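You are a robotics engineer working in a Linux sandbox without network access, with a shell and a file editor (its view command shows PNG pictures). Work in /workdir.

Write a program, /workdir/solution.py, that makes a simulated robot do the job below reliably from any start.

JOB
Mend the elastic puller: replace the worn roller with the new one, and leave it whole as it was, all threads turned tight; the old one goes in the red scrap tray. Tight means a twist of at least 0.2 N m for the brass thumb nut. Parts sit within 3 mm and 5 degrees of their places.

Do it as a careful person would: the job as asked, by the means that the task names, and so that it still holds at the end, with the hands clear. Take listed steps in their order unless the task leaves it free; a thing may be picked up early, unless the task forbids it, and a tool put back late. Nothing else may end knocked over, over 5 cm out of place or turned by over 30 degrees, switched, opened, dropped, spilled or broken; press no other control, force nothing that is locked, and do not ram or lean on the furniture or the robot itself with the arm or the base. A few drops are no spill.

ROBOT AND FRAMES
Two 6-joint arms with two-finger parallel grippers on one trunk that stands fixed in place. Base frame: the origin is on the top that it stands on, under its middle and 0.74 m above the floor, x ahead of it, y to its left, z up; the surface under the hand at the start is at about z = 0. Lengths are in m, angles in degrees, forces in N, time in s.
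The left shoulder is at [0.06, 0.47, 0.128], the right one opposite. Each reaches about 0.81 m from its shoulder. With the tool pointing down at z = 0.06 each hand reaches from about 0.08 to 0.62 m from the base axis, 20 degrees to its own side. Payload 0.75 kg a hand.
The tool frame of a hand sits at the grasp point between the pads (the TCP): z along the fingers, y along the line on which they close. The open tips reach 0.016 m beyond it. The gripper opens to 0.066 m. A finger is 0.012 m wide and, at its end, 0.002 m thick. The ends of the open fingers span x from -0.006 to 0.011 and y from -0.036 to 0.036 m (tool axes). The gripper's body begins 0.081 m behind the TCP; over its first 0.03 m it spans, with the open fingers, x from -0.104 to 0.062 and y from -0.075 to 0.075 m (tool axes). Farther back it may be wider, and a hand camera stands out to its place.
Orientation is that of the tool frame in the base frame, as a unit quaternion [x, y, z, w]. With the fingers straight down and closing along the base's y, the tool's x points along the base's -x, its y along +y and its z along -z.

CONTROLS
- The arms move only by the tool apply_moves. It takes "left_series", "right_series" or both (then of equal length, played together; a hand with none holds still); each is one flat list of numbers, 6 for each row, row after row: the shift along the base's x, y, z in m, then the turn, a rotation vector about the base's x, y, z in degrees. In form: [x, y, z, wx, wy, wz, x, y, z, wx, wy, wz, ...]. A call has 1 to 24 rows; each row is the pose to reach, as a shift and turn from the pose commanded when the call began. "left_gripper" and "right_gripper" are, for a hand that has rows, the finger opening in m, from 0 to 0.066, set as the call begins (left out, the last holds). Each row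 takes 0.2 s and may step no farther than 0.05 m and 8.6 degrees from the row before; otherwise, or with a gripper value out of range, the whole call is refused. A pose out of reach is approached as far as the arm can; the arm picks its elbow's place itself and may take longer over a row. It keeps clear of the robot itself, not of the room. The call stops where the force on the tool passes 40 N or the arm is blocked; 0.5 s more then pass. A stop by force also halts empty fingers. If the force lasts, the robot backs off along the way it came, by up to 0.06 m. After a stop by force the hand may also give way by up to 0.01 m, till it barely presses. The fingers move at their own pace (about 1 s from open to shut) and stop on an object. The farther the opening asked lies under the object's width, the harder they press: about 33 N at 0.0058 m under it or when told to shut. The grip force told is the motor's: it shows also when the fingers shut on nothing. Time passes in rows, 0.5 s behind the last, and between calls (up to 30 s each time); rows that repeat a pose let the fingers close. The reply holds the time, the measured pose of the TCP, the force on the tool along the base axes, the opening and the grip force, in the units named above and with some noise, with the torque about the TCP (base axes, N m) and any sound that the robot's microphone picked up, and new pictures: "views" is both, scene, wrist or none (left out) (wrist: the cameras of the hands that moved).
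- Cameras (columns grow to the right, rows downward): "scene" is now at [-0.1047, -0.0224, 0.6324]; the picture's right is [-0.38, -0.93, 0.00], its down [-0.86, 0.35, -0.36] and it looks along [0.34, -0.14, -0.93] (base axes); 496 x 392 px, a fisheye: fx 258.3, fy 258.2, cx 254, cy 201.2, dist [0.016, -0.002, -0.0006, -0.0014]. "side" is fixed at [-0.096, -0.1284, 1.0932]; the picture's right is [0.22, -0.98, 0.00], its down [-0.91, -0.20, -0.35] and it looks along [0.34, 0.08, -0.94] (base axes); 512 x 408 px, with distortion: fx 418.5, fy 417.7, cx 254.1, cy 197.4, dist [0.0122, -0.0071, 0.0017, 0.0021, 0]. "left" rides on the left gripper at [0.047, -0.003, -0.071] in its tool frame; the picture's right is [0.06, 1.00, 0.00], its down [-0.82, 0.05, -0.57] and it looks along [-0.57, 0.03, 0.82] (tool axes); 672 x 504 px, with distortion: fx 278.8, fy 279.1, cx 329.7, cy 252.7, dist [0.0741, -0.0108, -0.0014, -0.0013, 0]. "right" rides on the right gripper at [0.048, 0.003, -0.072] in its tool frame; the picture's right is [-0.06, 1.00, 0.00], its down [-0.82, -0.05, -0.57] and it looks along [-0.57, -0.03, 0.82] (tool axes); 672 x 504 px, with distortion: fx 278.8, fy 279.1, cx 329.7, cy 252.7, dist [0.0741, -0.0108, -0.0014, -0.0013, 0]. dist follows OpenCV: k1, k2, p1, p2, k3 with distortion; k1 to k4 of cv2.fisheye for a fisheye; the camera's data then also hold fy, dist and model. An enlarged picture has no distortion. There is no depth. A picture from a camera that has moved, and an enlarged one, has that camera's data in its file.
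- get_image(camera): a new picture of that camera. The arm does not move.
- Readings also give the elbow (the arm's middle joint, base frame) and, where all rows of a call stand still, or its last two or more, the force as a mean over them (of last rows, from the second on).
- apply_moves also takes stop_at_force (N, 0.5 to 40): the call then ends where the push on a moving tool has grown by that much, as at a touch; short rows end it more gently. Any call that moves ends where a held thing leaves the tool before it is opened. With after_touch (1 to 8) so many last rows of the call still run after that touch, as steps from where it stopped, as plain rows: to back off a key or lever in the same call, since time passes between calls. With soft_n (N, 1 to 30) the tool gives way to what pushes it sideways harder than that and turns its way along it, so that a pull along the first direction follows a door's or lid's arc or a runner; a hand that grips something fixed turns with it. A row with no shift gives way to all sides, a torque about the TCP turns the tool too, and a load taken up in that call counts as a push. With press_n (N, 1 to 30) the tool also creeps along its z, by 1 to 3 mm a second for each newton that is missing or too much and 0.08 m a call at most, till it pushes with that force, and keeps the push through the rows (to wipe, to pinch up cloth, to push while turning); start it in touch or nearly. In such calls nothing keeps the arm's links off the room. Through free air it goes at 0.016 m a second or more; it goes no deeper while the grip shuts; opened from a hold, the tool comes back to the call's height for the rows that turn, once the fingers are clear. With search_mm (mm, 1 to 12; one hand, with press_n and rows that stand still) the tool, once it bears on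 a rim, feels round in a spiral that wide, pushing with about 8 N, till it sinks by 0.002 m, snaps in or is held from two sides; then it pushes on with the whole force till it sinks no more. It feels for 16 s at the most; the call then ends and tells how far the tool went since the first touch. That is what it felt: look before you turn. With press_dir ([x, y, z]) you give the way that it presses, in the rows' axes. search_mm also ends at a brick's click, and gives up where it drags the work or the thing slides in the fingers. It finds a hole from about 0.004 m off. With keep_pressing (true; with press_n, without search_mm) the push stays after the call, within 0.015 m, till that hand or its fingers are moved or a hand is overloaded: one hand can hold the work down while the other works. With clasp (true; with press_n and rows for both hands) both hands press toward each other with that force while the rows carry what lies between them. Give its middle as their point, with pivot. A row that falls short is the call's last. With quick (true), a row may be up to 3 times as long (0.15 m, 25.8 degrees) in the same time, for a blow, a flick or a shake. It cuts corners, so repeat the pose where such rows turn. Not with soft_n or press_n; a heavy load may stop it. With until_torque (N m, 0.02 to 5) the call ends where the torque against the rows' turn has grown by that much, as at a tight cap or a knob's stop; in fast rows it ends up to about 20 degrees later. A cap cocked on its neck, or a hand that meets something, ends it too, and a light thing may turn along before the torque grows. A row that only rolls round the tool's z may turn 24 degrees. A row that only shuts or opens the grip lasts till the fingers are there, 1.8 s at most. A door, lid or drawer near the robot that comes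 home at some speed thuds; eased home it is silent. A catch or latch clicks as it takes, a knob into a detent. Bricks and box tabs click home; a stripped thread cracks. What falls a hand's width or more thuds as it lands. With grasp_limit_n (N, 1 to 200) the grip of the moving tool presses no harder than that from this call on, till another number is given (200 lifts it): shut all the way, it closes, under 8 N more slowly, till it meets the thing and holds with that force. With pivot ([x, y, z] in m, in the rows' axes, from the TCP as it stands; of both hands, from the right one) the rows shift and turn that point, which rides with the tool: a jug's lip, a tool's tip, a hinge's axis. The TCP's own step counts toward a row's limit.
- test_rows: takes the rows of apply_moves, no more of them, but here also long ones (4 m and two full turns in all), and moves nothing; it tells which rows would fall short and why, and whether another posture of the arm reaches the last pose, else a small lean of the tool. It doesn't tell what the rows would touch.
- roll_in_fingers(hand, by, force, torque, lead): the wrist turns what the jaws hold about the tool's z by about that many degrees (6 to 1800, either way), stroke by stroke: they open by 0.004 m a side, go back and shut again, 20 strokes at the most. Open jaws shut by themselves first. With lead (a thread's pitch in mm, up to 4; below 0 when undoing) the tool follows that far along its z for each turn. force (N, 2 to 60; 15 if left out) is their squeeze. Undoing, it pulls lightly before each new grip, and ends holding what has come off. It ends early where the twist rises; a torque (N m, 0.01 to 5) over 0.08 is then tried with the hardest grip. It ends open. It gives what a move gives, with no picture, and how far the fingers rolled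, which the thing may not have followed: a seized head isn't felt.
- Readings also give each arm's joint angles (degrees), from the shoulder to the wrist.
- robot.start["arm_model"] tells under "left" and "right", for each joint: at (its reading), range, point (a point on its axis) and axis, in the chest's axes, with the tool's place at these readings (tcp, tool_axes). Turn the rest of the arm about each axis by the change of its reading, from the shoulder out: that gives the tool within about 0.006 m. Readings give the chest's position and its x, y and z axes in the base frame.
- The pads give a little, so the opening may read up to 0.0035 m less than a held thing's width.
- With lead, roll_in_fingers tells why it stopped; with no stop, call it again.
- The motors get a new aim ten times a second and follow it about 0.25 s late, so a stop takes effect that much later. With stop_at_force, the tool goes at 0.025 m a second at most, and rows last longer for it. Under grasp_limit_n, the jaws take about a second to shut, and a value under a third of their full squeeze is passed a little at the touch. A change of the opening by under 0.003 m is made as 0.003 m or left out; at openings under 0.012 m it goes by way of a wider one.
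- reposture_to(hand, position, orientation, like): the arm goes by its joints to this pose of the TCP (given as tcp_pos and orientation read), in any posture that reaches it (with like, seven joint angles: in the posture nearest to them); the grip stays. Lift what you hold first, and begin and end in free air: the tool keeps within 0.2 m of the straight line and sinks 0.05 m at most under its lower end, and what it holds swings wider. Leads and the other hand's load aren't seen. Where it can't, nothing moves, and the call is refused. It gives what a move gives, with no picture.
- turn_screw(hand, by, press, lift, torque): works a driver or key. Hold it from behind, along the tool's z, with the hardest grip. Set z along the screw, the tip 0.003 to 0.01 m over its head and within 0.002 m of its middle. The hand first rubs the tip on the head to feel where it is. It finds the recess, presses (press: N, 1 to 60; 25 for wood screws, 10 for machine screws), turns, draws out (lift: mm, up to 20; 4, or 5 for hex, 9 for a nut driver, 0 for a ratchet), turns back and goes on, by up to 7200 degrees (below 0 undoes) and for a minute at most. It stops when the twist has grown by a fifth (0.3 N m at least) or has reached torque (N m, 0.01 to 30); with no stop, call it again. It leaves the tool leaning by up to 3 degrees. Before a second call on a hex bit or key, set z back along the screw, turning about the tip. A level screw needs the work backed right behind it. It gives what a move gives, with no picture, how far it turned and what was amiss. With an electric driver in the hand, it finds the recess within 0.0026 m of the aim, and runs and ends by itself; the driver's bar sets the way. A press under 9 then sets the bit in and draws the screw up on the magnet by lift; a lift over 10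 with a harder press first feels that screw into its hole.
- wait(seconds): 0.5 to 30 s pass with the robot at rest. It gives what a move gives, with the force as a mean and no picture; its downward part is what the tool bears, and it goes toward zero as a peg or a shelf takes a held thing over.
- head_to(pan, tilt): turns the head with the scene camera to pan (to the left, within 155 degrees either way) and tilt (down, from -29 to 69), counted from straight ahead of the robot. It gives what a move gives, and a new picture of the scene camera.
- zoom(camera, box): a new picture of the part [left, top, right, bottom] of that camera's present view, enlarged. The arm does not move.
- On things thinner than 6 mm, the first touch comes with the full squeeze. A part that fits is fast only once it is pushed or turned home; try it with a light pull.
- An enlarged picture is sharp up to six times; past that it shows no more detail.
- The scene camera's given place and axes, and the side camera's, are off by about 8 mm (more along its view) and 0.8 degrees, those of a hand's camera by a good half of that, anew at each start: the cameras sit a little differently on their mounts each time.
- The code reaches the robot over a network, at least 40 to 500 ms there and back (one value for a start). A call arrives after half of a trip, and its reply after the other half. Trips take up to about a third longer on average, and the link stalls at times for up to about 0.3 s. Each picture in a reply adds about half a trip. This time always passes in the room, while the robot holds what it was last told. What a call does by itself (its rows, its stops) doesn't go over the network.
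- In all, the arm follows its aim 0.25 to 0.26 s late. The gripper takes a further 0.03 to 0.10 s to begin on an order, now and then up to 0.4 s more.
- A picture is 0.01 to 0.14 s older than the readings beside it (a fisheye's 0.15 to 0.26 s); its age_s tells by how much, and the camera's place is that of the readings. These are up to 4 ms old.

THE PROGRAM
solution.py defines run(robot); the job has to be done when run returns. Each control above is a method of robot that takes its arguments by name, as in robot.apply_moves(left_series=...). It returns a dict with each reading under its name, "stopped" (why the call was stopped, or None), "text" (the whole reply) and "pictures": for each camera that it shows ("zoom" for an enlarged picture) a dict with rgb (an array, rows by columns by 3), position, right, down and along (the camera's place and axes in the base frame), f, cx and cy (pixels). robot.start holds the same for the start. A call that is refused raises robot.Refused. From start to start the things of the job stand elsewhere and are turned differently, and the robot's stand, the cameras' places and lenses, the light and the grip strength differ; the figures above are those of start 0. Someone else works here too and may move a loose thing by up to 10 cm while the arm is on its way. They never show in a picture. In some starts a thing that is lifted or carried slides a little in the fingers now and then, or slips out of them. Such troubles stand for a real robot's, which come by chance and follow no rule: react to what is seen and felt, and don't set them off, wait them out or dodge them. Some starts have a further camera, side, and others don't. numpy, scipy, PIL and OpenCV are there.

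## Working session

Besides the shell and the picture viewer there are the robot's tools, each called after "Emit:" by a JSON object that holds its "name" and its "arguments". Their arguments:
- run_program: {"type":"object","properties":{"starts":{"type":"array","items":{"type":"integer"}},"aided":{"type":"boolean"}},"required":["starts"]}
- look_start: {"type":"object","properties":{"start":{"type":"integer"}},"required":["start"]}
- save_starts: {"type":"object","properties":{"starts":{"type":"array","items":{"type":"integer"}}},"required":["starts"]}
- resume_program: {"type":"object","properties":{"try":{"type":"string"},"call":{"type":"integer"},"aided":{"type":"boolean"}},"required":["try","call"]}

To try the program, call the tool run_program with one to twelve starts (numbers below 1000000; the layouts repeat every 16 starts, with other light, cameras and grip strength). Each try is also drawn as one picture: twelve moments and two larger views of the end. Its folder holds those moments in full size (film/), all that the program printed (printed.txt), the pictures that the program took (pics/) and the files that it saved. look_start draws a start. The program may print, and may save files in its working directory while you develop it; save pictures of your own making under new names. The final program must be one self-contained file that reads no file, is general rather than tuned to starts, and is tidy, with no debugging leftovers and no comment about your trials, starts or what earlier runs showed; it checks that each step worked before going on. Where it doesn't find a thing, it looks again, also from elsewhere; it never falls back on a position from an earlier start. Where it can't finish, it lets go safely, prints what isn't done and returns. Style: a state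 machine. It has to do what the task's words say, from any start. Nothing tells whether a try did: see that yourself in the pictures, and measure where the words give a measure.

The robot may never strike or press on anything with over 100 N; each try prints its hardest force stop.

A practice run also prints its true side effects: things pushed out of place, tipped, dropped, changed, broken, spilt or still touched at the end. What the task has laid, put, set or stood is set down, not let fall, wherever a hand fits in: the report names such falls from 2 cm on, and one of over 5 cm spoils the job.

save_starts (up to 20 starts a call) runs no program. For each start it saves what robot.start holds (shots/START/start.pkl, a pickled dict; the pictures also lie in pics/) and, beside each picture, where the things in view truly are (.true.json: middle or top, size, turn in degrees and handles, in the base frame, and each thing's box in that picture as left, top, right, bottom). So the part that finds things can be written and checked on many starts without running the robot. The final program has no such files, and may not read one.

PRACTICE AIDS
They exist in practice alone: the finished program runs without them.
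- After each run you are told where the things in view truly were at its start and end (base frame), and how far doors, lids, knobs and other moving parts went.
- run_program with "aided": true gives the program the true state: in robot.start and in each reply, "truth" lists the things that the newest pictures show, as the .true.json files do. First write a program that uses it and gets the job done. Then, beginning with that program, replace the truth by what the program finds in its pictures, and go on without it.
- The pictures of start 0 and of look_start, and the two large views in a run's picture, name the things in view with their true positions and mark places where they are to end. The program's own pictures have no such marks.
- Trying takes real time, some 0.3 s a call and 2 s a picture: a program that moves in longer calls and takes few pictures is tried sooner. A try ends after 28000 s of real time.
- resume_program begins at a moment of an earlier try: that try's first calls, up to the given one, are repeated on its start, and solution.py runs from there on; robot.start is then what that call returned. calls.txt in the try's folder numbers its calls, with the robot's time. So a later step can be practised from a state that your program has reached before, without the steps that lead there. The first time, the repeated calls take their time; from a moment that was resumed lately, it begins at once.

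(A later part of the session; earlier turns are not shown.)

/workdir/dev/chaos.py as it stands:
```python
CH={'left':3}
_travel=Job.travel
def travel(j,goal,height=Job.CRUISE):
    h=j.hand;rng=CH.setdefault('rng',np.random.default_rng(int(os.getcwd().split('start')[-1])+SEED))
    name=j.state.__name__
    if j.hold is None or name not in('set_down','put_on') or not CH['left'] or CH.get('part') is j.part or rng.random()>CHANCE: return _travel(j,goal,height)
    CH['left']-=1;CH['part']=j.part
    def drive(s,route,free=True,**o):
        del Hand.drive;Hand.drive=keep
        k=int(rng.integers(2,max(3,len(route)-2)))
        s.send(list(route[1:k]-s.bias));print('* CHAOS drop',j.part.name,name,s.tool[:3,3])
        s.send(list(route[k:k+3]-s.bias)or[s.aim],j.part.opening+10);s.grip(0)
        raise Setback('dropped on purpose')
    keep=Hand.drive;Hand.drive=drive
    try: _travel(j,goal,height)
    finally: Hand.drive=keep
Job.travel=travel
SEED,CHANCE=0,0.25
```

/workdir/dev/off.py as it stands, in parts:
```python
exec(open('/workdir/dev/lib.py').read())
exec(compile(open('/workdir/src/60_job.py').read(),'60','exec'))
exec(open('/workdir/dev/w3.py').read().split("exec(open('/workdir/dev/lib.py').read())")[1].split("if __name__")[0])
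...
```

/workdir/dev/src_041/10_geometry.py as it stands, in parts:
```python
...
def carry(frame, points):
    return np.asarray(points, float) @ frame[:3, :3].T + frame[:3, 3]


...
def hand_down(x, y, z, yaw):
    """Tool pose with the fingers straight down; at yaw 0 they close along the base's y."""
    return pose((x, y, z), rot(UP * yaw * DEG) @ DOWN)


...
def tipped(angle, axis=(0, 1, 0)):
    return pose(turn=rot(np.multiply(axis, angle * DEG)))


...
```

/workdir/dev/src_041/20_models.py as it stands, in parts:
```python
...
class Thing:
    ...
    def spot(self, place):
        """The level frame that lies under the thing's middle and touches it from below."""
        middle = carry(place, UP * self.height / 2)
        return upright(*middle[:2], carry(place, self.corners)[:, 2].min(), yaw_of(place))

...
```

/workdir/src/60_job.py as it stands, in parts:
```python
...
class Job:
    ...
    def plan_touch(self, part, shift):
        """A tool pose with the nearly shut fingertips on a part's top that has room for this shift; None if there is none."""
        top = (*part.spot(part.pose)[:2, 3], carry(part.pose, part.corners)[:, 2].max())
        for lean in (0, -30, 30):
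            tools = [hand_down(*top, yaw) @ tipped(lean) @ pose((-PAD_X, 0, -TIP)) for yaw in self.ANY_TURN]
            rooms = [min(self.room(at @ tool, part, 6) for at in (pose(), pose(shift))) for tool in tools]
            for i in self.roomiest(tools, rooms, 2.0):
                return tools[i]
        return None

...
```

```bash
cd /workdir && python3 - <<'E'
p='src/60_job.py';s=open(p).read()
s=s.replace('''        for lean in (0, -30, 30):
            tools = [hand_down(*top, yaw) @ tipped(lean)''','''        for ahead, lean in product((0, 0.3), (0, -30, 30, -45)):
            tools = [hand_down(*top + ahead * shift, yaw) @ tipped(lean)''')
s=s.replace('''        top = (*part.spot(part.pose)[:2, 3], carry(part.pose, part.corners)[:, 2].max())
''','''        top = np.r_[part.spot(part.pose)[:2, 3], carry(part.pose, part.corners)[:, 2].max()]
''')
open(p,'w').write(s)
E
sed -n '/def plan_touch/,/return None/p' src/60_job.py; sed -i 's/^SEED,CHANCE=.*/SEED,CHANCE=1000,0.25/' dev/chaos.py; ./build.sh dev None "[]" dev/chaos.py; cp -r src dev/src_042
```

```text
    def plan_touch(self, part, shift):
        """A tool pose with the nearly shut fingertips on a part's top that has room for this shift; None if there is none."""
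        top = np.r_[part.spot(part.pose)[:2, 3], carry(part.pose, part.corners)[:, 2].max()]
        for ahead, lean in product((0, 0.3), (0, -30, 30, -45)):
            tools = [hand_down(*top + ahead * shift, yaw) @ tipped(lean) @ pose((-PAD_X, 0, -TIP)) for yaw in self.ANY_TURN]
            rooms = [min(self.room(at @ tool, part, 6) for at in (pose(), pose(shift))) for tool in tools]
            for i in self.roomiest(tools, rooms, 2.0):
                return tools[i]
        return None
```

Emit:
{"name": "run_program", "arguments": {"starts": [212,213,214,215,216,217,218,219,220,221,222,223], "aided": false}}

```text
start 212: the program ran to its end; ended at 2159 s after 1125 calls; force stops 0; side effects: none; picture: runs/042_start212/film.png
truly, at the start (base frame, m): new roller middle [0.21, -0.113, 0.013], turned 128.0 degrees; side flange middle [0.345, -0.11, 0.098], turned -90.0 degrees; bearing bridge middle [0.345, -0.11, 0.111], turned -90.0 degrees; brass thumb nut middle [0.345, -0.056, 0.125], turned -90.0 degrees; brass thumb nut middle [0.345, -0.164, 0.125], turned -90.0 degrees; hand wheel middle [0.345, -0.11, 0.128], turned -90.0 degrees; worn roller middle [0.345, -0.11, 0.079], turned -90.0 degrees; red scrap tray top [0.421, -0.199, 0.004], turned -91.0 degrees; cartridge heater middle [0.358, 0.425, 0.03], turned -90.0 degrees; cartridge heater middle [0.322, 0.425, 0.03], turned -90.0 degrees; cartridge heater middle [0.286, 0.425, 0.03], turned -90.0 degrees; scrap tray middle [0.421, -0.199, 0.015], turned -91.0 degrees; cup die leaflet middle [0.604, 0.285, 0.133], turned -90.0 degrees; elastic puller leaflet middle [0.589, -0.249, 0.133], turned -92.0 degrees; ceramic spacer middle [0.335, 0.16, 0.014], turned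 -90.0 degrees; ceramic spacer middle [0.28, 0.16, 0.014], turned -90.0 degrees
truly, at the end (base frame, m): new roller middle [0.345, -0.11, 0.079], turned 90.0 degrees; side flange middle [0.345, -0.11, 0.098], turned -83.0 degrees; bearing bridge middle [0.345, -0.11, 0.111], turned -90.0 degrees; brass thumb nut middle [0.345, -0.056, 0.125], turned 108.0 degrees; brass thumb nut middle [0.345, -0.164, 0.125], turned -136.0 degrees; hand wheel middle [0.345, -0.11, 0.128], turned -90.0 degrees; worn roller middle [0.421, -0.199, 0.017], turned -136.0 degrees; red scrap tray top [0.421, -0.199, 0.004], turned -91.0 degrees; cartridge heater middle [0.358, 0.425, 0.03], turned -90.0 degrees; cartridge heater middle [0.322, 0.425, 0.03], turned -90.0 degrees; cartridge heater middle [0.286, 0.425, 0.03], turned -90.0 degrees; cup die leaflet middle [0.604, 0.285, 0.133], turned -90.0 degrees; scrap tray middle [0.421, -0.199, 0.015], turned -91.0 degrees; elastic puller leaflet middle [0.589, -0.249, 0.133], turned -92.0 degrees; ceramic spacer middle [0.335, 0.16, 0.014], turned -90.0 degrees; ceramic spacer middle [0.28, 0.16, 0.014], turned -90.0 degrees

start 213: the program ran to its end; ended at 1936 s after 1027 calls; force stops 0; side effects: none; picture: runs/042_start213/film.png
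truly, at the start (base frame, m): new roller middle [0.211, 0.037, 0.013], turned -50.0 degrees; side flange middle [0.295, -0.11, 0.098], turned -90.0 degrees; bearing bridge middle [0.295, -0.11, 0.111], turned -90.0 degrees; brass thumb nut middle [0.295, -0.056, 0.125], turned -90.0 degrees; brass thumb nut middle [0.295, -0.164, 0.125], turned -90.0 degrees; hand wheel middle [0.295, -0.11, 0.128], turned -90.0 degrees; worn roller middle [0.295, -0.11, 0.079], turned -90.0 degrees; red scrap tray top [0.115, -0.154, 0.004], turned 18.0 degrees; cartridge heater middle [0.308, 0.425, 0.03], turned -90.0 degrees; cartridge heater middle [0.272, 0.425, 0.03], turned -90.0 degrees; cartridge heater middle [0.236, 0.425, 0.03], turned -90.0 degrees; elastic puller leaflet middle [0.491, -0.214, 0.133], turned -86.0 degrees; cup die leaflet middle [0.554, 0.285, 0.133], turned -90.0 degrees; scrap tray middle [0.115, -0.154, 0.015], turned 18.0 degrees; ceramic spacer middle [0.285, 0.16, 0.014], turned -90.0 degrees; ceramic spacer middle [0.23, 0.16, 0.014], turned -90.0 degrees
truly, at the end (base frame, m): new roller middle [0.295, -0.11, 0.079], turned -88.0 degrees; side flange middle [0.295, -0.11, 0.098], turned 159.0 degrees; bearing bridge middle [0.295, -0.11, 0.111], turned -90.0 degrees; brass thumb nut middle [0.295, -0.056, 0.125], turned 114.0 degrees; brass thumb nut middle [0.295, -0.164, 0.125], turned 60.0 degrees; hand wheel middle [0.295, -0.11, 0.128], turned -81.0 degrees; worn roller middle [0.114, -0.153, 0.017], turned -12.0 degrees; red scrap tray top [0.114, -0.155, 0.004], turned 18.0 degrees; cartridge heater middle [0.308, 0.425, 0.03], turned -90.0 degrees; cartridge heater middle [0.272, 0.425, 0.03], turned -90.0 degrees; cartridge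 heater middle [0.236, 0.425, 0.03], turned -90.0 degrees; elastic puller leaflet middle [0.491, -0.214, 0.133], turned -86.0 degrees; scrap tray middle [0.114, -0.155, 0.015], turned 18.0 degrees; cup die leaflet middle [0.554, 0.285, 0.133], turned -90.0 degrees; ceramic spacer middle [0.285, 0.16, 0.014], turned -90.0 degrees; ceramic spacer middle [0.23, 0.16, 0.014], turned -90.0 degrees

start 214: the program ran to its end; ended at 3573 s after 1492 calls; force stops 0; side effects: none; picture: runs/042_start214/film.png
truly, at the start (base frame, m): new roller middle [0.191, -0.069, 0.013], turned 155.0 degrees; side flange middle [0.295, -0.11, 0.098], turned -90.0 degrees; bearing bridge middle [0.295, -0.11, 0.111], turned -90.0 degrees; brass thumb nut middle [0.295, -0.056, 0.125], turned -90.0 degrees; brass thumb nut middle [0.295, -0.164, 0.125], turned -90.0 degrees; hand wheel middle [0.295, -0.11, 0.128], turned -90.0 degrees; worn roller middle [0.295, -0.11, 0.079], turned -90.0 degrees; red scrap tray top [0.191, -0.21, 0.004], turned -89.0 degrees; cartridge heater middle [0.308, 0.425, 0.03], turned -90.0 degrees; cartridge heater middle [0.272, 0.425, 0.03], turned -90.0 degrees; cartridge heater middle [0.236, 0.425, 0.03], turned -90.0 degrees; cup die leaflet middle [0.554, 0.285, 0.133], turned -90.0 degrees; elastic puller leaflet middle [0.524, -0.253, 0.133], turned -79.0 degrees; scrap tray middle [0.191, -0.21, 0.015], turned -89.0 degrees; ceramic spacer middle [0.285, 0.16, 0.014], turned -90.0 degrees; ceramic spacer middle [0.23, 0.16, 0.014], turned -90.0 degrees
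truly, at the end (base frame, m): new roller middle [0.191, -0.069, 0.013], turned 155.0 degrees; side flange middle [0.295, -0.11, 0.098], turned -90.0 degrees; bearing bridge middle [0.204, -0.26, 0.038], turned -12.0 degrees; brass thumb nut middle [0.272, -0.295, 0.009], turned -42.0 degrees; brass thumb nut middle [0.284, -0.247, 0.009], turned -132.0 degrees; hand wheel middle [0.128, -0.114, 0.009], turned -105.0 degrees; worn roller middle [0.295, -0.11, 0.079], turned -90.0 degrees; red scrap tray top [0.181, -0.216, 0.004], turned -92.0 degrees; cartridge heater middle [0.308, 0.425, 0.03], turned -90.0 degrees; cartridge heater middle [0.272, 0.425, 0.03], turned -90.0 degrees; cartridge heater middle [0.236, 0.425, 0.03], turned -90.0 degrees; cup die leaflet middle [0.554, 0.285, 0.133], turned -90.0 degrees; scrap tray middle [0.181, -0.216, 0.015], turned -92.0 degrees; elastic puller leaflet middle [0.524, -0.253, 0.133], turned -79.0 degrees; ceramic spacer middle [0.285, 0.16, 0.014], turned -90.0 degrees; ceramic spacer middle [0.23, 0.16, 0.014], turned -90.0 degrees

start 215: the program ran to its end; ended at 5088 s after 1631 calls; force stops 0; side effects: none; picture: runs/042_start215/film.png
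truly, at the start (base frame, m): new roller middle [0.145, -0.023, 0.013], turned -51.0 degrees; side flange middle [0.295, -0.11, 0.098], turned -90.0 degrees; bearing bridge middle [0.295, -0.11, 0.111], turned -90.0 degrees; brass thumb nut middle [0.295, -0.056, 0.125], turned -90.0 degrees; brass thumb nut middle [0.295, -0.164, 0.125], turned -90.0 degrees; hand wheel middle [0.295, -0.11, 0.128], turned -90.0 degrees; worn roller middle [0.295, -0.11, 0.079], turned -90.0 degrees; red scrap tray top [0.141, -0.189, 0.004], turned -103.0 degrees; elastic puller leaflet middle [0.526, -0.296, 0.133], turned -92.0 degrees; cartridge heater middle [0.308, 0.425, 0.03], turned -90.0 degrees; cartridge heater middle [0.272, 0.425, 0.03], turned -90.0 degrees; cartridge heater middle [0.236, 0.425, 0.03], turned -90.0 degrees; cup die leaflet middle [0.554, 0.285, 0.133], turned -90.0 degrees; scrap tray middle [0.141, -0.189, 0.015], turned -103.0 degrees; ceramic spacer middle [0.285, 0.16, 0.014], turned -90.0 degrees; ceramic spacer middle [0.23, 0.16, 0.014], turned -90.0 degrees
truly, at the end (base frame, m): new roller middle [0.145, -0.023, 0.013], turned -50.0 degrees; side flange middle [0.295, -0.11, 0.098], turned -90.0 degrees; bearing bridge middle [0.295, -0.11, 0.111], turned -90.0 degrees; brass thumb nut middle [0.122, -0.225, 0.013], turned -97.0 degrees; brass thumb nut middle [0.225, -0.241, 0.009], turned 72.0 degrees; hand wheel middle [0.129, -0.092, 0.009], turned 71.0 degrees; worn roller middle [0.295, -0.11, 0.079], turned -90.0 degrees; red scrap tray top [0.151, -0.193, 0.004], turned -90.0 degrees; cartridge heater middle [0.308, 0.425, 0.03], turned -90.0 degrees; cartridge heater middle [0.272, 0.425, 0.03], turned -90.0 degrees;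 cartridge heater middle [0.236, 0.425, 0.03], turned -90.0 degrees; cup die leaflet middle [0.554, 0.285, 0.133], turned -90.0 degrees; elastic puller leaflet middle [0.526, -0.296, 0.133], turned -92.0 degrees; scrap tray middle [0.151, -0.193, 0.015], turned -90.0 degrees; ceramic spacer middle [0.285, 0.16, 0.014], turned -90.0 degrees; ceramic spacer middle [0.23, 0.16, 0.014], turned -90.0 degrees

start 216: the program ran to its end; ended at 2303 s after 1109 calls; force stops 0; side effects: ep worn was dropped, not set down; picture: runs/042_start216/film.png
truly, at the start (base frame, m): new roller middle [0.17, -0.001, 0.013], turned -72.0 degrees; side flange middle [0.345, -0.11, 0.098], turned -90.0 degrees; bearing bridge middle [0.345, -0.11, 0.111], turned -90.0 degrees; brass thumb nut middle [0.345, -0.056, 0.125], turned -90.0 degrees; brass thumb nut middle [0.345, -0.164, 0.125], turned -90.0 degrees; hand wheel middle [0.345, -0.11, 0.128], turned -90.0 degrees; worn roller middle [0.345, -0.11, 0.079], turned -90.0 degrees; red scrap tray top [0.196, -0.232, 0.004], turned -169.0 degrees; cartridge heater middle [0.358, 0.425, 0.03], turned -90.0 degrees; cartridge heater middle [0.322, 0.425, 0.03], turned -90.0 degrees; cartridge heater middle [0.286, 0.425, 0.03], turned -90.0 degrees; scrap tray middle [0.196, -0.232, 0.015], turned -169.0 degrees; elastic puller leaflet middle [0.538, -0.189, 0.133], turned -78.0 degrees; cup die leaflet middle [0.604, 0.285, 0.133], turned -90.0 degrees; ceramic spacer middle [0.335, 0.16, 0.014], turned -90.0 degrees; ceramic spacer middle [0.28, 0.16, 0.014], turned -90.0 degrees
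truly, at the end (base frame, m): new roller middle [0.345, -0.11, 0.079], turned -94.0 degrees; side flange middle [0.345, -0.11, 0.098], turned -88.0 degrees; bearing bridge middle [0.345, -0.11, 0.111], turned -91.0 degrees; brass thumb nut middle [0.345, -0.056, 0.125], turned -159.0 degrees; brass thumb nut middle [0.345, -0.164, 0.125], turned 139.0 degrees; hand wheel middle [0.345, -0.11, 0.128], turned 63.0 degrees; worn roller middle [0.23, -0.217, 0.017], turned -34.0 degrees; red scrap tray top [0.201, -0.236, 0.004], turned -172.0 degrees; cartridge heater middle [0.358, 0.425, 0.03], turned -90.0 degrees; cartridge heater middle [0.322, 0.425, 0.03], turned -90.0 degrees; cartridge heater middle [0.286, 0.425, 0.03], turned -90.0 degrees; scrap tray middle [0.201, -0.236, 0.015], turned -172.0 degrees; cup die leaflet middle [0.604, 0.285, 0.133], turned -90.0 degrees; elastic puller leaflet middle [0.538, -0.189, 0.133], turned -78.0 degrees; ceramic spacer middle [0.335, 0.16, 0.014], turned -90.0 degrees; ceramic spacer middle [0.28, 0.16, 0.014], turned -90.0 degrees

start 217: the program ran to its end; ended at 4969 s after 1733 calls; force stops 0; side effects: ep nut0 on the floor; picture: runs/042_start217/film.png
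truly, at the start (base frame, m): new roller middle [0.271, 0.027, 0.013], turned 76.0 degrees; side flange middle [0.345, -0.11, 0.098], turned -90.0 degrees; bearing bridge middle [0.345, -0.11, 0.111], turned -90.0 degrees; brass thumb nut middle [0.345, -0.056, 0.125], turned -90.0 degrees; brass thumb nut middle [0.345, -0.164, 0.125], turned -90.0 degrees; hand wheel middle [0.345, -0.11, 0.128], turned -90.0 degrees; worn roller middle [0.345, -0.11, 0.079], turned -90.0 degrees; red scrap tray top [0.195, -0.135, 0.004], turned -162.0 degrees; cartridge heater middle [0.358, 0.425, 0.03], turned -90.0 degrees; cartridge heater middle [0.322, 0.425, 0.03], turned -90.0 degrees; cartridge heater middle [0.286, 0.425, 0.03], turned -90.0 degrees; elastic puller leaflet middle [0.547, -0.304, 0.133], turned -86.0 degrees; scrap tray middle [0.195, -0.135, 0.015], turned -162.0 degrees; cup die leaflet middle [0.604, 0.285, 0.133], turned -90.0 degrees; ceramic spacer middle [0.335, 0.16, 0.014], turned -90.0 degrees; ceramic spacer middle [0.28, 0.16, 0.014], turned -90.0 degrees
truly, at the end (base frame, m): new roller middle [0.345, -0.11, 0.079], turned -180.0 degrees; side flange middle [0.345, -0.11, 0.098], turned 7.0 degrees; bearing bridge middle [0.345, -0.11, 0.111], turned -90.0 degrees; brass thumb nut middle [-1.172, -0.376, -0.731], turned -167.0 degrees; brass thumb nut middle [0.345, -0.164, 0.125], turned 150.0 degrees; hand wheel middle [0.286, -0.247, 0.009], turned 180.0 degrees; worn roller middle [0.195, -0.134, 0.017], turned -12.0 degrees; red scrap tray top [0.195, -0.135, 0.004], turned -162.0 degrees; cartridge heater middle [0.358, 0.425, 0.03], turned -90.0 degrees; cartridge heater middle [0.322, 0.425, 0.03], turned -90.0 degrees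; cartridge heater middle [0.286, 0.425, 0.03], turned -90.0 degrees; cup die leaflet middle [0.604, 0.285, 0.133], turned -90.0 degrees; elastic puller leaflet middle [0.547, -0.304, 0.133], turned -86.0 degrees; scrap tray middle [0.195, -0.135, 0.015], turned -162.0 degrees; ceramic spacer middle [0.335, 0.16, 0.014], turned -90.0 degrees; ceramic spacer middle [0.28, 0.16, 0.014], turned -90.0 degrees

start 218: the program ran to its end; ended at 3056 s after 1293 calls; force stops 0; side effects: none; picture: runs/042_start218/film.png
truly, at the start (base frame, m): new roller middle [0.302, 0.017, 0.013], turned 67.0 degrees; side flange middle [0.295, -0.11, 0.098], turned -90.0 degrees; bearing bridge middle [0.295, -0.11, 0.111], turned -90.0 degrees; brass thumb nut middle [0.295, -0.056, 0.125], turned -90.0 degrees; brass thumb nut middle [0.295, -0.164, 0.125], turned -90.0 degrees; hand wheel middle [0.295, -0.11, 0.128], turned -90.0 degrees; worn roller middle [0.295, -0.11, 0.079], turned -90.0 degrees; red scrap tray top [0.118, -0.124, 0.004], turned -97.0 degrees; elastic puller leaflet middle [0.48, -0.238, 0.133], turned -95.0 degrees; cartridge heater middle [0.308, 0.425, 0.03], turned -90.0 degrees; cartridge heater middle [0.272, 0.425, 0.03], turned -90.0 degrees; cartridge heater middle [0.236, 0.425, 0.03], turned -90.0 degrees; cup die leaflet middle [0.554, 0.285, 0.133], turned -90.0 degrees; ceramic spacer middle [0.285, 0.16, 0.014], turned -90.0 degrees; ceramic spacer middle [0.23, 0.16, 0.014], turned -90.0 degrees; insulating plate middle [0.36, 0.125, 0.011], turned -90.0 degrees
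truly, at the end (base frame, m): new roller middle [0.295, -0.11, 0.079], turned 0.0 degrees; side flange middle [0.295, -0.11, 0.098], turned -64.0 degrees; bearing bridge middle [0.295, -0.11, 0.111], turned -90.0 degrees; brass thumb nut middle [0.295, -0.056, 0.125], turned 20.0 degrees; brass thumb nut middle [0.295, -0.164, 0.125], turned 125.0 degrees; hand wheel middle [0.295, -0.11, 0.128], turned -65.0 degrees; worn roller middle [0.116, -0.123, 0.017], turned -66.0 degrees; red scrap tray top [0.118, -0.122, 0.004], turned -96.0 degrees; cartridge heater middle [0.308, 0.425, 0.03], turned -90.0 degrees; cartridge heater middle [0.272, 0.425, 0.03], turned -90.0 degrees; cartridge heater middle [0.236, 0.425, 0.03], turned -90.0 degrees; cup die leaflet middle [0.554, 0.285, 0.133], turned -90.0 degrees; elastic puller leaflet middle [0.48, -0.238, 0.133], turned -95.0 degrees; scrap tray middle [0.118, -0.122, 0.015], turned -96.0 degrees; ceramic spacer middle [0.285, 0.16, 0.014], turned -90.0 degrees; ceramic spacer middle [0.23, 0.16, 0.014], turned -90.0 degrees

start 219: the program ran to its end; ended at 2163 s after 1076 calls; force stops 0; side effects: none; picture: runs/042_start219/film.png
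truly, at the start (base frame, m): new roller middle [0.183, -0.017, 0.013], turned -24.0 degrees; side flange middle [0.245, -0.16, 0.098], turned -90.0 degrees; bearing bridge middle [0.245, -0.16, 0.111], turned -90.0 degrees; brass thumb nut middle [0.245, -0.106, 0.125], turned -90.0 degrees; brass thumb nut middle [0.245, -0.214, 0.125], turned -90.0 degrees; hand wheel middle [0.245, -0.16, 0.128], turned -90.0 degrees; worn roller middle [0.245, -0.16, 0.079], turned -90.0 degrees; red scrap tray top [0.079, -0.199, 0.004], turned -93.0 degrees; elastic puller leaflet middle [0.434, -0.33, 0.133], turned -92.0 degrees; cartridge heater middle [0.258, 0.375, 0.03], turned -90.0 degrees; cartridge heater middle [0.222, 0.375, 0.03], turned -90.0 degrees; cup die leaflet middle [0.504, 0.235, 0.133], turned -90.0 degrees; cartridge heater middle [0.186, 0.375, 0.03], turned -90.0 degrees; scrap tray middle [0.079, -0.199, 0.015], turned -93.0 degrees; blue-tipped underwire middle [0.42, 0.86, 0.066], turned -90.0 degrees; blue-tipped underwire middle [0.464, 0.86, 0.066], turned -90.0 degrees
truly, at the end (base frame, m): new roller middle [0.245, -0.16, 0.079], turned -3.0 degrees; side flange middle [0.245, -0.16, 0.098], turned -111.0 degrees; bearing bridge middle [0.245, -0.16, 0.111], turned -90.0 degrees; brass thumb nut middle [0.245, -0.106, 0.125], turned 128.0 degrees; brass thumb nut middle [0.245, -0.214, 0.125], turned 131.0 degrees; hand wheel middle [0.245, -0.16, 0.128], turned 105.0 degrees; worn roller middle [0.079, -0.198, 0.017], turned -94.0 degrees; red scrap tray top [0.079, -0.199, 0.004], turned -93.0 degrees; elastic puller leaflet middle [0.434, -0.33, 0.133], turned -92.0 degrees; cartridge heater middle [0.258, 0.375, 0.03], turned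 -90.0 degrees; cartridge heater middle [0.222, 0.375, 0.03], turned -90.0 degrees; cup die leaflet middle [0.504, 0.235, 0.133], turned -90.0 degrees; cartridge heater middle [0.186, 0.375, 0.03], turned -90.0 degrees; scrap tray middle [0.079, -0.199, 0.015], turned -93.0 degrees; blue-tipped underwire middle [0.42, 0.86, 0.066], turned -90.0 degrees; blue-tipped underwire middle [0.464, 0.86, 0.066], turned -90.0 degrees

start 220: the program ran to its end; ended at 1944 s after 931 calls; force stops 0; side effects: none; picture: runs/042_start220/film.png
truly, at the start (base frame, m): new roller middle [0.197, -0.062, 0.013], turned 23.0 degrees; side flange middle [0.345, -0.16, 0.098], turned -90.0 degrees; bearing bridge middle [0.345, -0.16, 0.111], turned -90.0 degrees; brass thumb nut middle [0.345, -0.106, 0.125], turned -90.0 degrees; brass thumb nut middle [0.345, -0.214, 0.125], turned -90.0 degrees; hand wheel middle [0.345, -0.16, 0.128], turned -90.0 degrees; worn roller middle [0.345, -0.16, 0.079], turned -90.0 degrees; red scrap tray top [0.218, -0.206, 0.004], turned -20.0 degrees; cartridge heater middle [0.286, 0.375, 0.03], turned -90.0 degrees; cartridge heater middle [0.322, 0.375, 0.03], turned -90.0 degrees; cartridge heater middle [0.358, 0.375, 0.03], turned -90.0 degrees; elastic puller leaflet middle [0.538, -0.262, 0.133], turned -99.0 degrees; scrap tray middle [0.218, -0.206, 0.015], turned -20.0 degrees; blue-tipped underwire middle [0.303, 0.833, 0.062], turned -50.0 degrees; cup die leaflet middle [0.604, 0.235, 0.133], turned -90.0 degrees
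truly, at the end (base frame, m): new roller middle [0.345, -0.16, 0.079], turned 0.0 degrees; side flange middle [0.345, -0.16, 0.098], turned 17.0 degrees; bearing bridge middle [0.345, -0.16, 0.111], turned -91.0 degrees; brass thumb nut middle [0.345, -0.106, 0.125], turned -126.0 degrees; brass thumb nut middle [0.345, -0.214, 0.125], turned 137.0 degrees; hand wheel middle [0.345, -0.16, 0.128], turned -90.0 degrees; worn roller middle [0.218, -0.207, 0.017], turned -49.0 degrees; red scrap tray top [0.218, -0.206, 0.004], turned -20.0 degrees; cartridge heater middle [0.286, 0.375, 0.03], turned -90.0 degrees; cartridge heater middle [0.322, 0.375, 0.03], turned -90.0 degrees; cartridge heater middle [0.358, 0.375, 0.03], turned -90.0 degrees; scrap tray middle [0.218, -0.206, 0.015], turned -20.0 degrees; elastic puller leaflet middle [0.538, -0.262, 0.133], turned -99.0 degrees; blue-tipped underwire middle [0.303, 0.833, 0.062], turned -50.0 degrees; cup die leaflet middle [0.604, 0.235, 0.133], turned -90.0 degrees

start 221: the program ran to its end; ended at 2711 s after 1133 calls; force stops 0; side effects: none; picture: runs/042_start221/film.png
truly, at the start (base frame, m): new roller middle [0.2, -0.032, 0.013], turned -114.0 degrees; side flange middle [0.295, -0.11, 0.098], turned -90.0 degrees; bearing bridge middle [0.295, -0.11, 0.111], turned -90.0 degrees; brass thumb nut middle [0.295, -0.056, 0.125], turned -90.0 degrees; brass thumb nut middle [0.295, -0.164, 0.125], turned -90.0 degrees; hand wheel middle [0.295, -0.11, 0.128], turned -90.0 degrees; worn roller middle [0.295, -0.11, 0.079], turned -90.0 degrees; red scrap tray top [0.116, -0.198, 0.004], turned -59.0 degrees; elastic puller leaflet middle [0.464, -0.231, 0.133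], turned -91.0 degrees; cup die leaflet middle [0.554, 0.285, 0.133], turned -90.0 degrees; scrap tray middle [0.116, -0.198, 0.015], turned -59.0 degrees; ceramic spacer middle [0.285, 0.16, 0.014], turned -90.0 degrees
truly, at the end (base frame, m): new roller middle [0.295, -0.11, 0.079], turned -91.0 degrees; side flange middle [0.295, -0.11, 0.098], turned -89.0 degrees; bearing bridge middle [0.295, -0.11, 0.111], turned -90.0 degrees; brass thumb nut middle [0.295, -0.056, 0.125], turned -48.0 degrees; brass thumb nut middle [0.295, -0.164, 0.125], turned -119.0 degrees; hand wheel middle [0.295, -0.11, 0.128], turned -90.0 degrees; worn roller middle [0.117, -0.197, 0.017], turned -44.0 degrees; red scrap tray top [0.116, -0.198, 0.004], turned -59.0 degrees; cartridge heater middle [0.308, 0.425, 0.03], turned -90.0 degrees; elastic puller leaflet middle [0.464, -0.231, 0.133], turned -91.0 degrees; cartridge heater middle [0.272, 0.425, 0.03], turned -90.0 degrees; cartridge heater middle [0.236, 0.425, 0.03], turned -90.0 degrees; cup die leaflet middle [0.554, 0.285, 0.133], turned -90.0 degrees; scrap tray middle [0.116, -0.198, 0.015], turned -59.0 degrees; ceramic spacer middle [0.285, 0.16, 0.014], turned -90.0 degrees

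start 222: the program ran to its end; ended at 2026 s after 1070 calls; force stops 0; side effects: none; picture: runs/042_start222/film.png
truly, at the start (base frame, m): new roller middle [0.245, -0.224, 0.013], turned -55.0 degrees; side flange middle [0.295, -0.11, 0.098], turned -90.0 degrees; bearing bridge middle [0.295, -0.11, 0.111], turned -90.0 degrees; brass thumb nut middle [0.295, -0.056, 0.125], turned -90.0 degrees; brass thumb nut middle [0.295, -0.164, 0.125], turned -90.0 degrees; hand wheel middle [0.295, -0.11, 0.128], turned -90.0 degrees; worn roller middle [0.295, -0.11, 0.079], turned -90.0 degrees; red scrap tray top [0.129, -0.202, 0.004], turned 18.0 degrees; cartridge heater middle [0.308, 0.425, 0.03], turned -90.0 degrees; cartridge heater middle [0.272, 0.425, 0.03], turned -90.0 degrees; cartridge heater middle [0.236, 0.425, 0.03], turned -90.0 degrees; elastic puller leaflet middle [0.531, -0.275, 0.133], turned -81.0 degrees; scrap tray middle [0.129, -0.202, 0.015], turned 18.0 degrees; cup die leaflet middle [0.554, 0.285, 0.133], turned -90.0 degrees; ceramic spacer middle [0.285, 0.16, 0.014], turned -90.0 degrees; ceramic spacer middle [0.23, 0.16, 0.014], turned -90.0 degrees
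truly, at the end (base frame, m): new roller middle [0.295, -0.11, 0.079], turned 90.0 degrees; side flange middle [0.295, -0.11, 0.098], turned -75.0 degrees; bearing bridge middle [0.295, -0.111, 0.111], turned -90.0 degrees; brass thumb nut middle [0.295, -0.056, 0.125], turned 129.0 degrees; brass thumb nut middle [0.295, -0.164, 0.125], turned 148.0 degrees; hand wheel middle [0.295, -0.11, 0.128], turned 103.0 degrees; worn roller middle [0.085, -0.218, 0.017], turned 5.0 degrees; red scrap tray top [0.086, -0.219, 0.004], turned 35.0 degrees; cartridge heater middle [0.308, 0.425, 0.03], turned -90.0 degrees; cartridge heater middle [0.272, 0.425, 0.03], turned -90.0 degrees; cartridge heater middle [0.236, 0.425, 0.03], turned -90.0 degrees; elastic puller leaflet middle [0.531, -0.275, 0.133], turned -81.0 degrees; scrap tray middle [0.086, -0.219, 0.015], turned 35.0 degrees; cup die leaflet middle [0.554, 0.285, 0.133], turned -90.0 degrees; ceramic spacer middle [0.285, 0.16, 0.014], turned -90.0 degrees; ceramic spacer middle [0.23, 0.16, 0.014], turned -90.0 degrees

start 223: the program ran to its end; ended at 1974 s after 1045 calls; force stops 0; side effects: none; picture: runs/042_start223/film.png
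truly, at the start (base frame, m): new roller middle [0.26, 0.03, 0.013], turned -92.0 degrees; side flange middle [0.295, -0.11, 0.098], turned -90.0 degrees; bearing bridge middle [0.295, -0.11, 0.111], turned -90.0 degrees; brass thumb nut middle [0.295, -0.056, 0.125], turned -90.0 degrees; brass thumb nut middle [0.295, -0.164, 0.125], turned -90.0 degrees; hand wheel middle [0.295, -0.11, 0.128], turned -90.0 degrees; worn roller middle [0.295, -0.11, 0.079], turned -90.0 degrees; red scrap tray top [0.162, -0.19, 0.004], turned -77.0 degrees; elastic puller leaflet middle [0.471, -0.293, 0.133], turned -83.0 degrees; cartridge heater middle [0.308, 0.425, 0.03], turned -90.0 degrees; cartridge heater middle [0.272, 0.425, 0.03], turned -90.0 degrees; cartridge heater middle [0.236, 0.425, 0.03], turned -90.0 degrees; cup die leaflet middle [0.554, 0.285, 0.133], turned -90.0 degrees; scrap tray middle [0.162, -0.19, 0.015], turned -77.0 degrees; ceramic spacer middle [0.285, 0.16, 0.014], turned -90.0 degrees; ceramic spacer middle [0.23, 0.16, 0.014], turned -90.0 degrees
truly, at the end (base frame, m): new roller middle [0.295, -0.11, 0.079], turned -90.0 degrees; side flange middle [0.295, -0.11, 0.098], turned 106.0 degrees; bearing bridge middle [0.295, -0.11, 0.111], turned -90.0 degrees; brass thumb nut middle [0.295, -0.056, 0.125], turned 131.0 degrees; brass thumb nut middle [0.295, -0.164, 0.125], turned 57.0 degrees; hand wheel middle [0.295, -0.11, 0.128], turned -76.0 degrees; worn roller middle [0.163, -0.19, 0.017], turned -48.0 degrees; red scrap tray top [0.162, -0.19, 0.004], turned -77.0 degrees; cartridge heater middle [0.308, 0.425, 0.03], turned -90.0 degrees; cartridge heater middle [0.272, 0.425, 0.03], turned -90.0 degrees; elastic puller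 leaflet middle [0.471, -0.293, 0.133], turned -83.0 degrees; cartridge heater middle [0.236, 0.425, 0.03], turned -90.0 degrees; cup die leaflet middle [0.554, 0.285, 0.133], turned -90.0 degrees; scrap tray middle [0.162, -0.19, 0.015], turned -77.0 degrees; ceramic spacer middle [0.285, 0.16, 0.014], turned -90.0 degrees; ceramic spacer middle [0.23, 0.16, 0.014], turned -90.0 degrees
```

```bash
cd /workdir; grep -c CHAOS runs/042_*/log.txt | sed 's/.*start//; s/.log.txt//' | tr '\n' ' '; echo; for s in 214 215; do echo "### $s"; grep "^==.* drag \|^==.* END\|CHAOS\|examined\|^[a-z_]*: " runs/042_start$s/log.txt | sed 's/array//; s/ real.*//; s/  */ /g' | cut -c1-100 | awk '/^==/{printf "[%s] ",$2;next}{print}' | head -32; done
```

```text
212:3 213:3 214:1 215:3 216:3 217:2 218:3 219:3 220:1 221:3 222:3 223:3 
### 214
 examined new roller (([-104.03, 40.5 , 0. ]), 'tilt 0 yaw 65')
* CHAOS drop bridge set_down [ -9.01 -46.64 181.84]
set_down: dropped on purpose
 * examined bridge (([ -91.43, -150.53, 4. ]), 'tilt 87 yaw -101')
[314]  * examined bridge (([ -91.05, -150.57, 0.46]), 'tilt 87 yaw -102')
[334]  * examined bridge (([ -91.52, -150.5 , 4. ]), 'tilt 87 yaw -102')
[355]  * examined bridge (([ -91.28, -150.54, 4. ]), 'tilt 87 yaw -101')
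[375]  * examined bridge (([-100.68, -148.63, -1. ]), 'tilt 87 yaw -102')
[395]  * examined bridge (([ -91.81, -150.41, 4. ]), 'tilt 87 yaw -101')
[416]  * examined bridge (([ -91.59, -150.69, 4. ]), 'tilt 87 yaw -102')
[437]  * examined bridge (([ -90.97, -150.55, 4. ]), 'tilt 87 yaw -102')
[459]  * examined bridge (([ -90.94, -150.38, 4. ]), 'tilt 87 yaw -101')
[480]  * examined bridge (([ -91.63, -150.41, 4. ]), 'tilt 87 yaw 79')
[502]  * examined bridge (([ -89.88, -150.83, 4. ]), 'tilt 87 yaw 79')
[523]  * examined bridge (([ -91.87, -150.58, 4. ]), 'tilt 87 yaw 79')
[546]  * examined bridge (([ -91.83, -150.57, 4. ]), 'tilt 88 yaw 79')
[567]  * examined bridge (([ -91.62, -150.47, 4. ]), 'tilt 87 yaw 78')
[593]  * examined bridge (([ -91.32, -150.66, 4. ]), 'tilt 87 yaw 79')
[614]  * examined bridge (([ -91.56, -150.61, 4. ]), 'tilt 87 yaw 79')
[634]  * examined bridge (([ -92. , -150.52, 4. ]), 'tilt 87 yaw -102')
[657]  * examined bridge (([ -91.71, -150.39, 4. ]), 'tilt 87 yaw -101')
[678]  * examined bridge (([ -88.1 , -151.36, 4. ]), 'tilt 88 yaw -101')
[697]  * examined bridge (([ -91.06, -150.42, 4. ]), 'tilt 87 yaw -102')
[718]  * examined bridge (([ -92. , -150.62, 4. ]), 'tilt 88 yaw -101')
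[741]  * examined bridge (([ -91.43, -150.46, 4. ]), 'tilt 87 yaw -102')
[761]  * examined bridge (([-100.79, -148.59, -0.86]), 'tilt 87 yaw 78')
[782]  * examined bridge (([ -91.87, -150.46, 4. ]), 'tilt 87 yaw 79')
[805]  * examined bridge (([ -91.62, -150.53, 4. ]), 'tilt 87 yaw 79')
[824]  * examined bridge (([ -91.64, -150.5 , 4. ]), 'tilt 87 yaw 78')
[848]  * examined bridge (([ -90.78, -150.42, 4. ]), 'tilt 86 yaw 78')
[868]  * examined bridge (([ -91.49, -150.6 , 4. ]), 'tilt 87 yaw 79')
[896]  * examined bridge (([-105.44, -147.51, -3.18]), 'tilt 87 yaw 78')
### 215
 examined new roller (([-150.22, 87.32, 0. ]), 'tilt 0 yaw -141')
* CHAOS drop hand wheel set_down [ -0.89 1.27 176.86]
set_down: dropped on purpose
 * examined hand wheel (([-123.5 , 110.21, 0. ]), 'tilt 180 yaw -147')
 * examined hand wheel (([-107.61, 30.41, 0. ]), 'tilt 180 yaw -43')
 * examined hand wheel (([ -20.91, -145.7 , 0. ]), 'tilt 89 yaw 166')
 * examined hand wheel False
examine: the hand wheel is not where it seemed to be
 examined hand wheel (([-166.82, 17.72, 0. ]), 'tilt 0 yaw -0')
* CHAOS drop right thumb nut set_down [ -1.64 -55.37 179.24]
set_down: dropped on purpose
 * examined right thumb nut (([ 120.91, -192.22, 0. ]), 'tilt 60 yaw -76')
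[364]  * examined right thumb nut (([ 113.8 , -199.64, 0. ]), 'tilt 88 yaw -92')
[380]  * examined right thumb nut (([ 113.92, -199.82, 0. ]), 'tilt 89 yaw -93')
[401]  * examined right thumb nut (([ 113.81, -199.76, 0. ]), 'tilt 89 yaw -93')
[416]  * examined right thumb nut (([ 105.91, -199.38, 0. ]), 'tilt 89 yaw -95')
 * examined right thumb nut (([-110.38, 33.06, 0. ]), 'tilt 89 yaw -150')
 examined right thumb nut (([ -69.68, -131.28, 0. ]), 'tilt 0 yaw 88')
* CHAOS drop left thumb nut set_down [-53.7 41.12 179.18]
set_down: dropped on purpose
 * examined left thumb nut (([-192.46, -107.76, 4. ]), 'tilt 180 yaw -3')
[663]  * examined left thumb nut (([-191.73, -108.04, 4. ]), 'tilt 180 yaw 153')
[685]  * examined left thumb nut (([-184.56, -92.28, 4. ]), 'tilt 180 yaw -108')
[707]  * examined left thumb nut (([-172.3 , -85.26, 4. ]), 'tilt 180 yaw 150')
[729]  * examined left thumb nut (([-191.71, -106.39, 4. ]), 'tilt 180 yaw 147')
[749]  * examined left thumb nut (([-176.55, -101.5 , 4. ]), 'tilt 180 yaw 143')
[771]  * examined left thumb nut (([-168.77, -85.83, 4. ]), 'tilt 180 yaw 141')
[794]  * examined left thumb nut (([-191.25, -104.91, 4. ]), 'tilt 180 yaw -0')
[813]  * examined left thumb nut (([-176.13, -112.14, 4. ]), 'tilt 180 yaw -154')
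[836]  * examined left thumb nut (([-167.27, -115.94, 4. ]), 'tilt 180 yaw -157')
[857]  * examined left thumb nut (([-188.5 , -109.52, 4. ]), 'tilt 180 yaw 149')
[882]  * examined left thumb nut (([-180.85, -92.96, 4. ]), 'tilt 180 yaw -54')
```

```bash
cd /workdir; ls; ls runs | tail -20; wc -l src/*; cat build.sh
```

```text
build.sh
dev
mont.py
pics
runs
shots
solution.py
src
start0
041_start130
041_start131
041_start132
041_start133
041_start134
041_start135
041_start139
041_start155
042_start212
042_start213
042_start214
042_start215
042_start216
042_start217
042_start218
042_start219
042_start220
042_start221
042_start222
042_start223
   198 src/10_geometry.py
   194 src/20_models.py
   219 src/30_vision.py
   333 src/40_arm.py
   355 src/50_scene.py
   826 src/60_job.py
  2125 total
#!/bin/bash
# build.sh final | build.sh dev [RESUME tuple] [STOP list] [extra file]
cd /workdir
if [ "$1" = final ]; then cat src/*.py > solution.py
else (cat src/*.py dev/hooks.py; echo "RESUME=${2:-None}"; echo "STOP=${3:-[]}"; [ -n "$4" ] && cat $4) > solution.py; fi
python3 -m py_compile solution.py && rm -rf __pycache__
```

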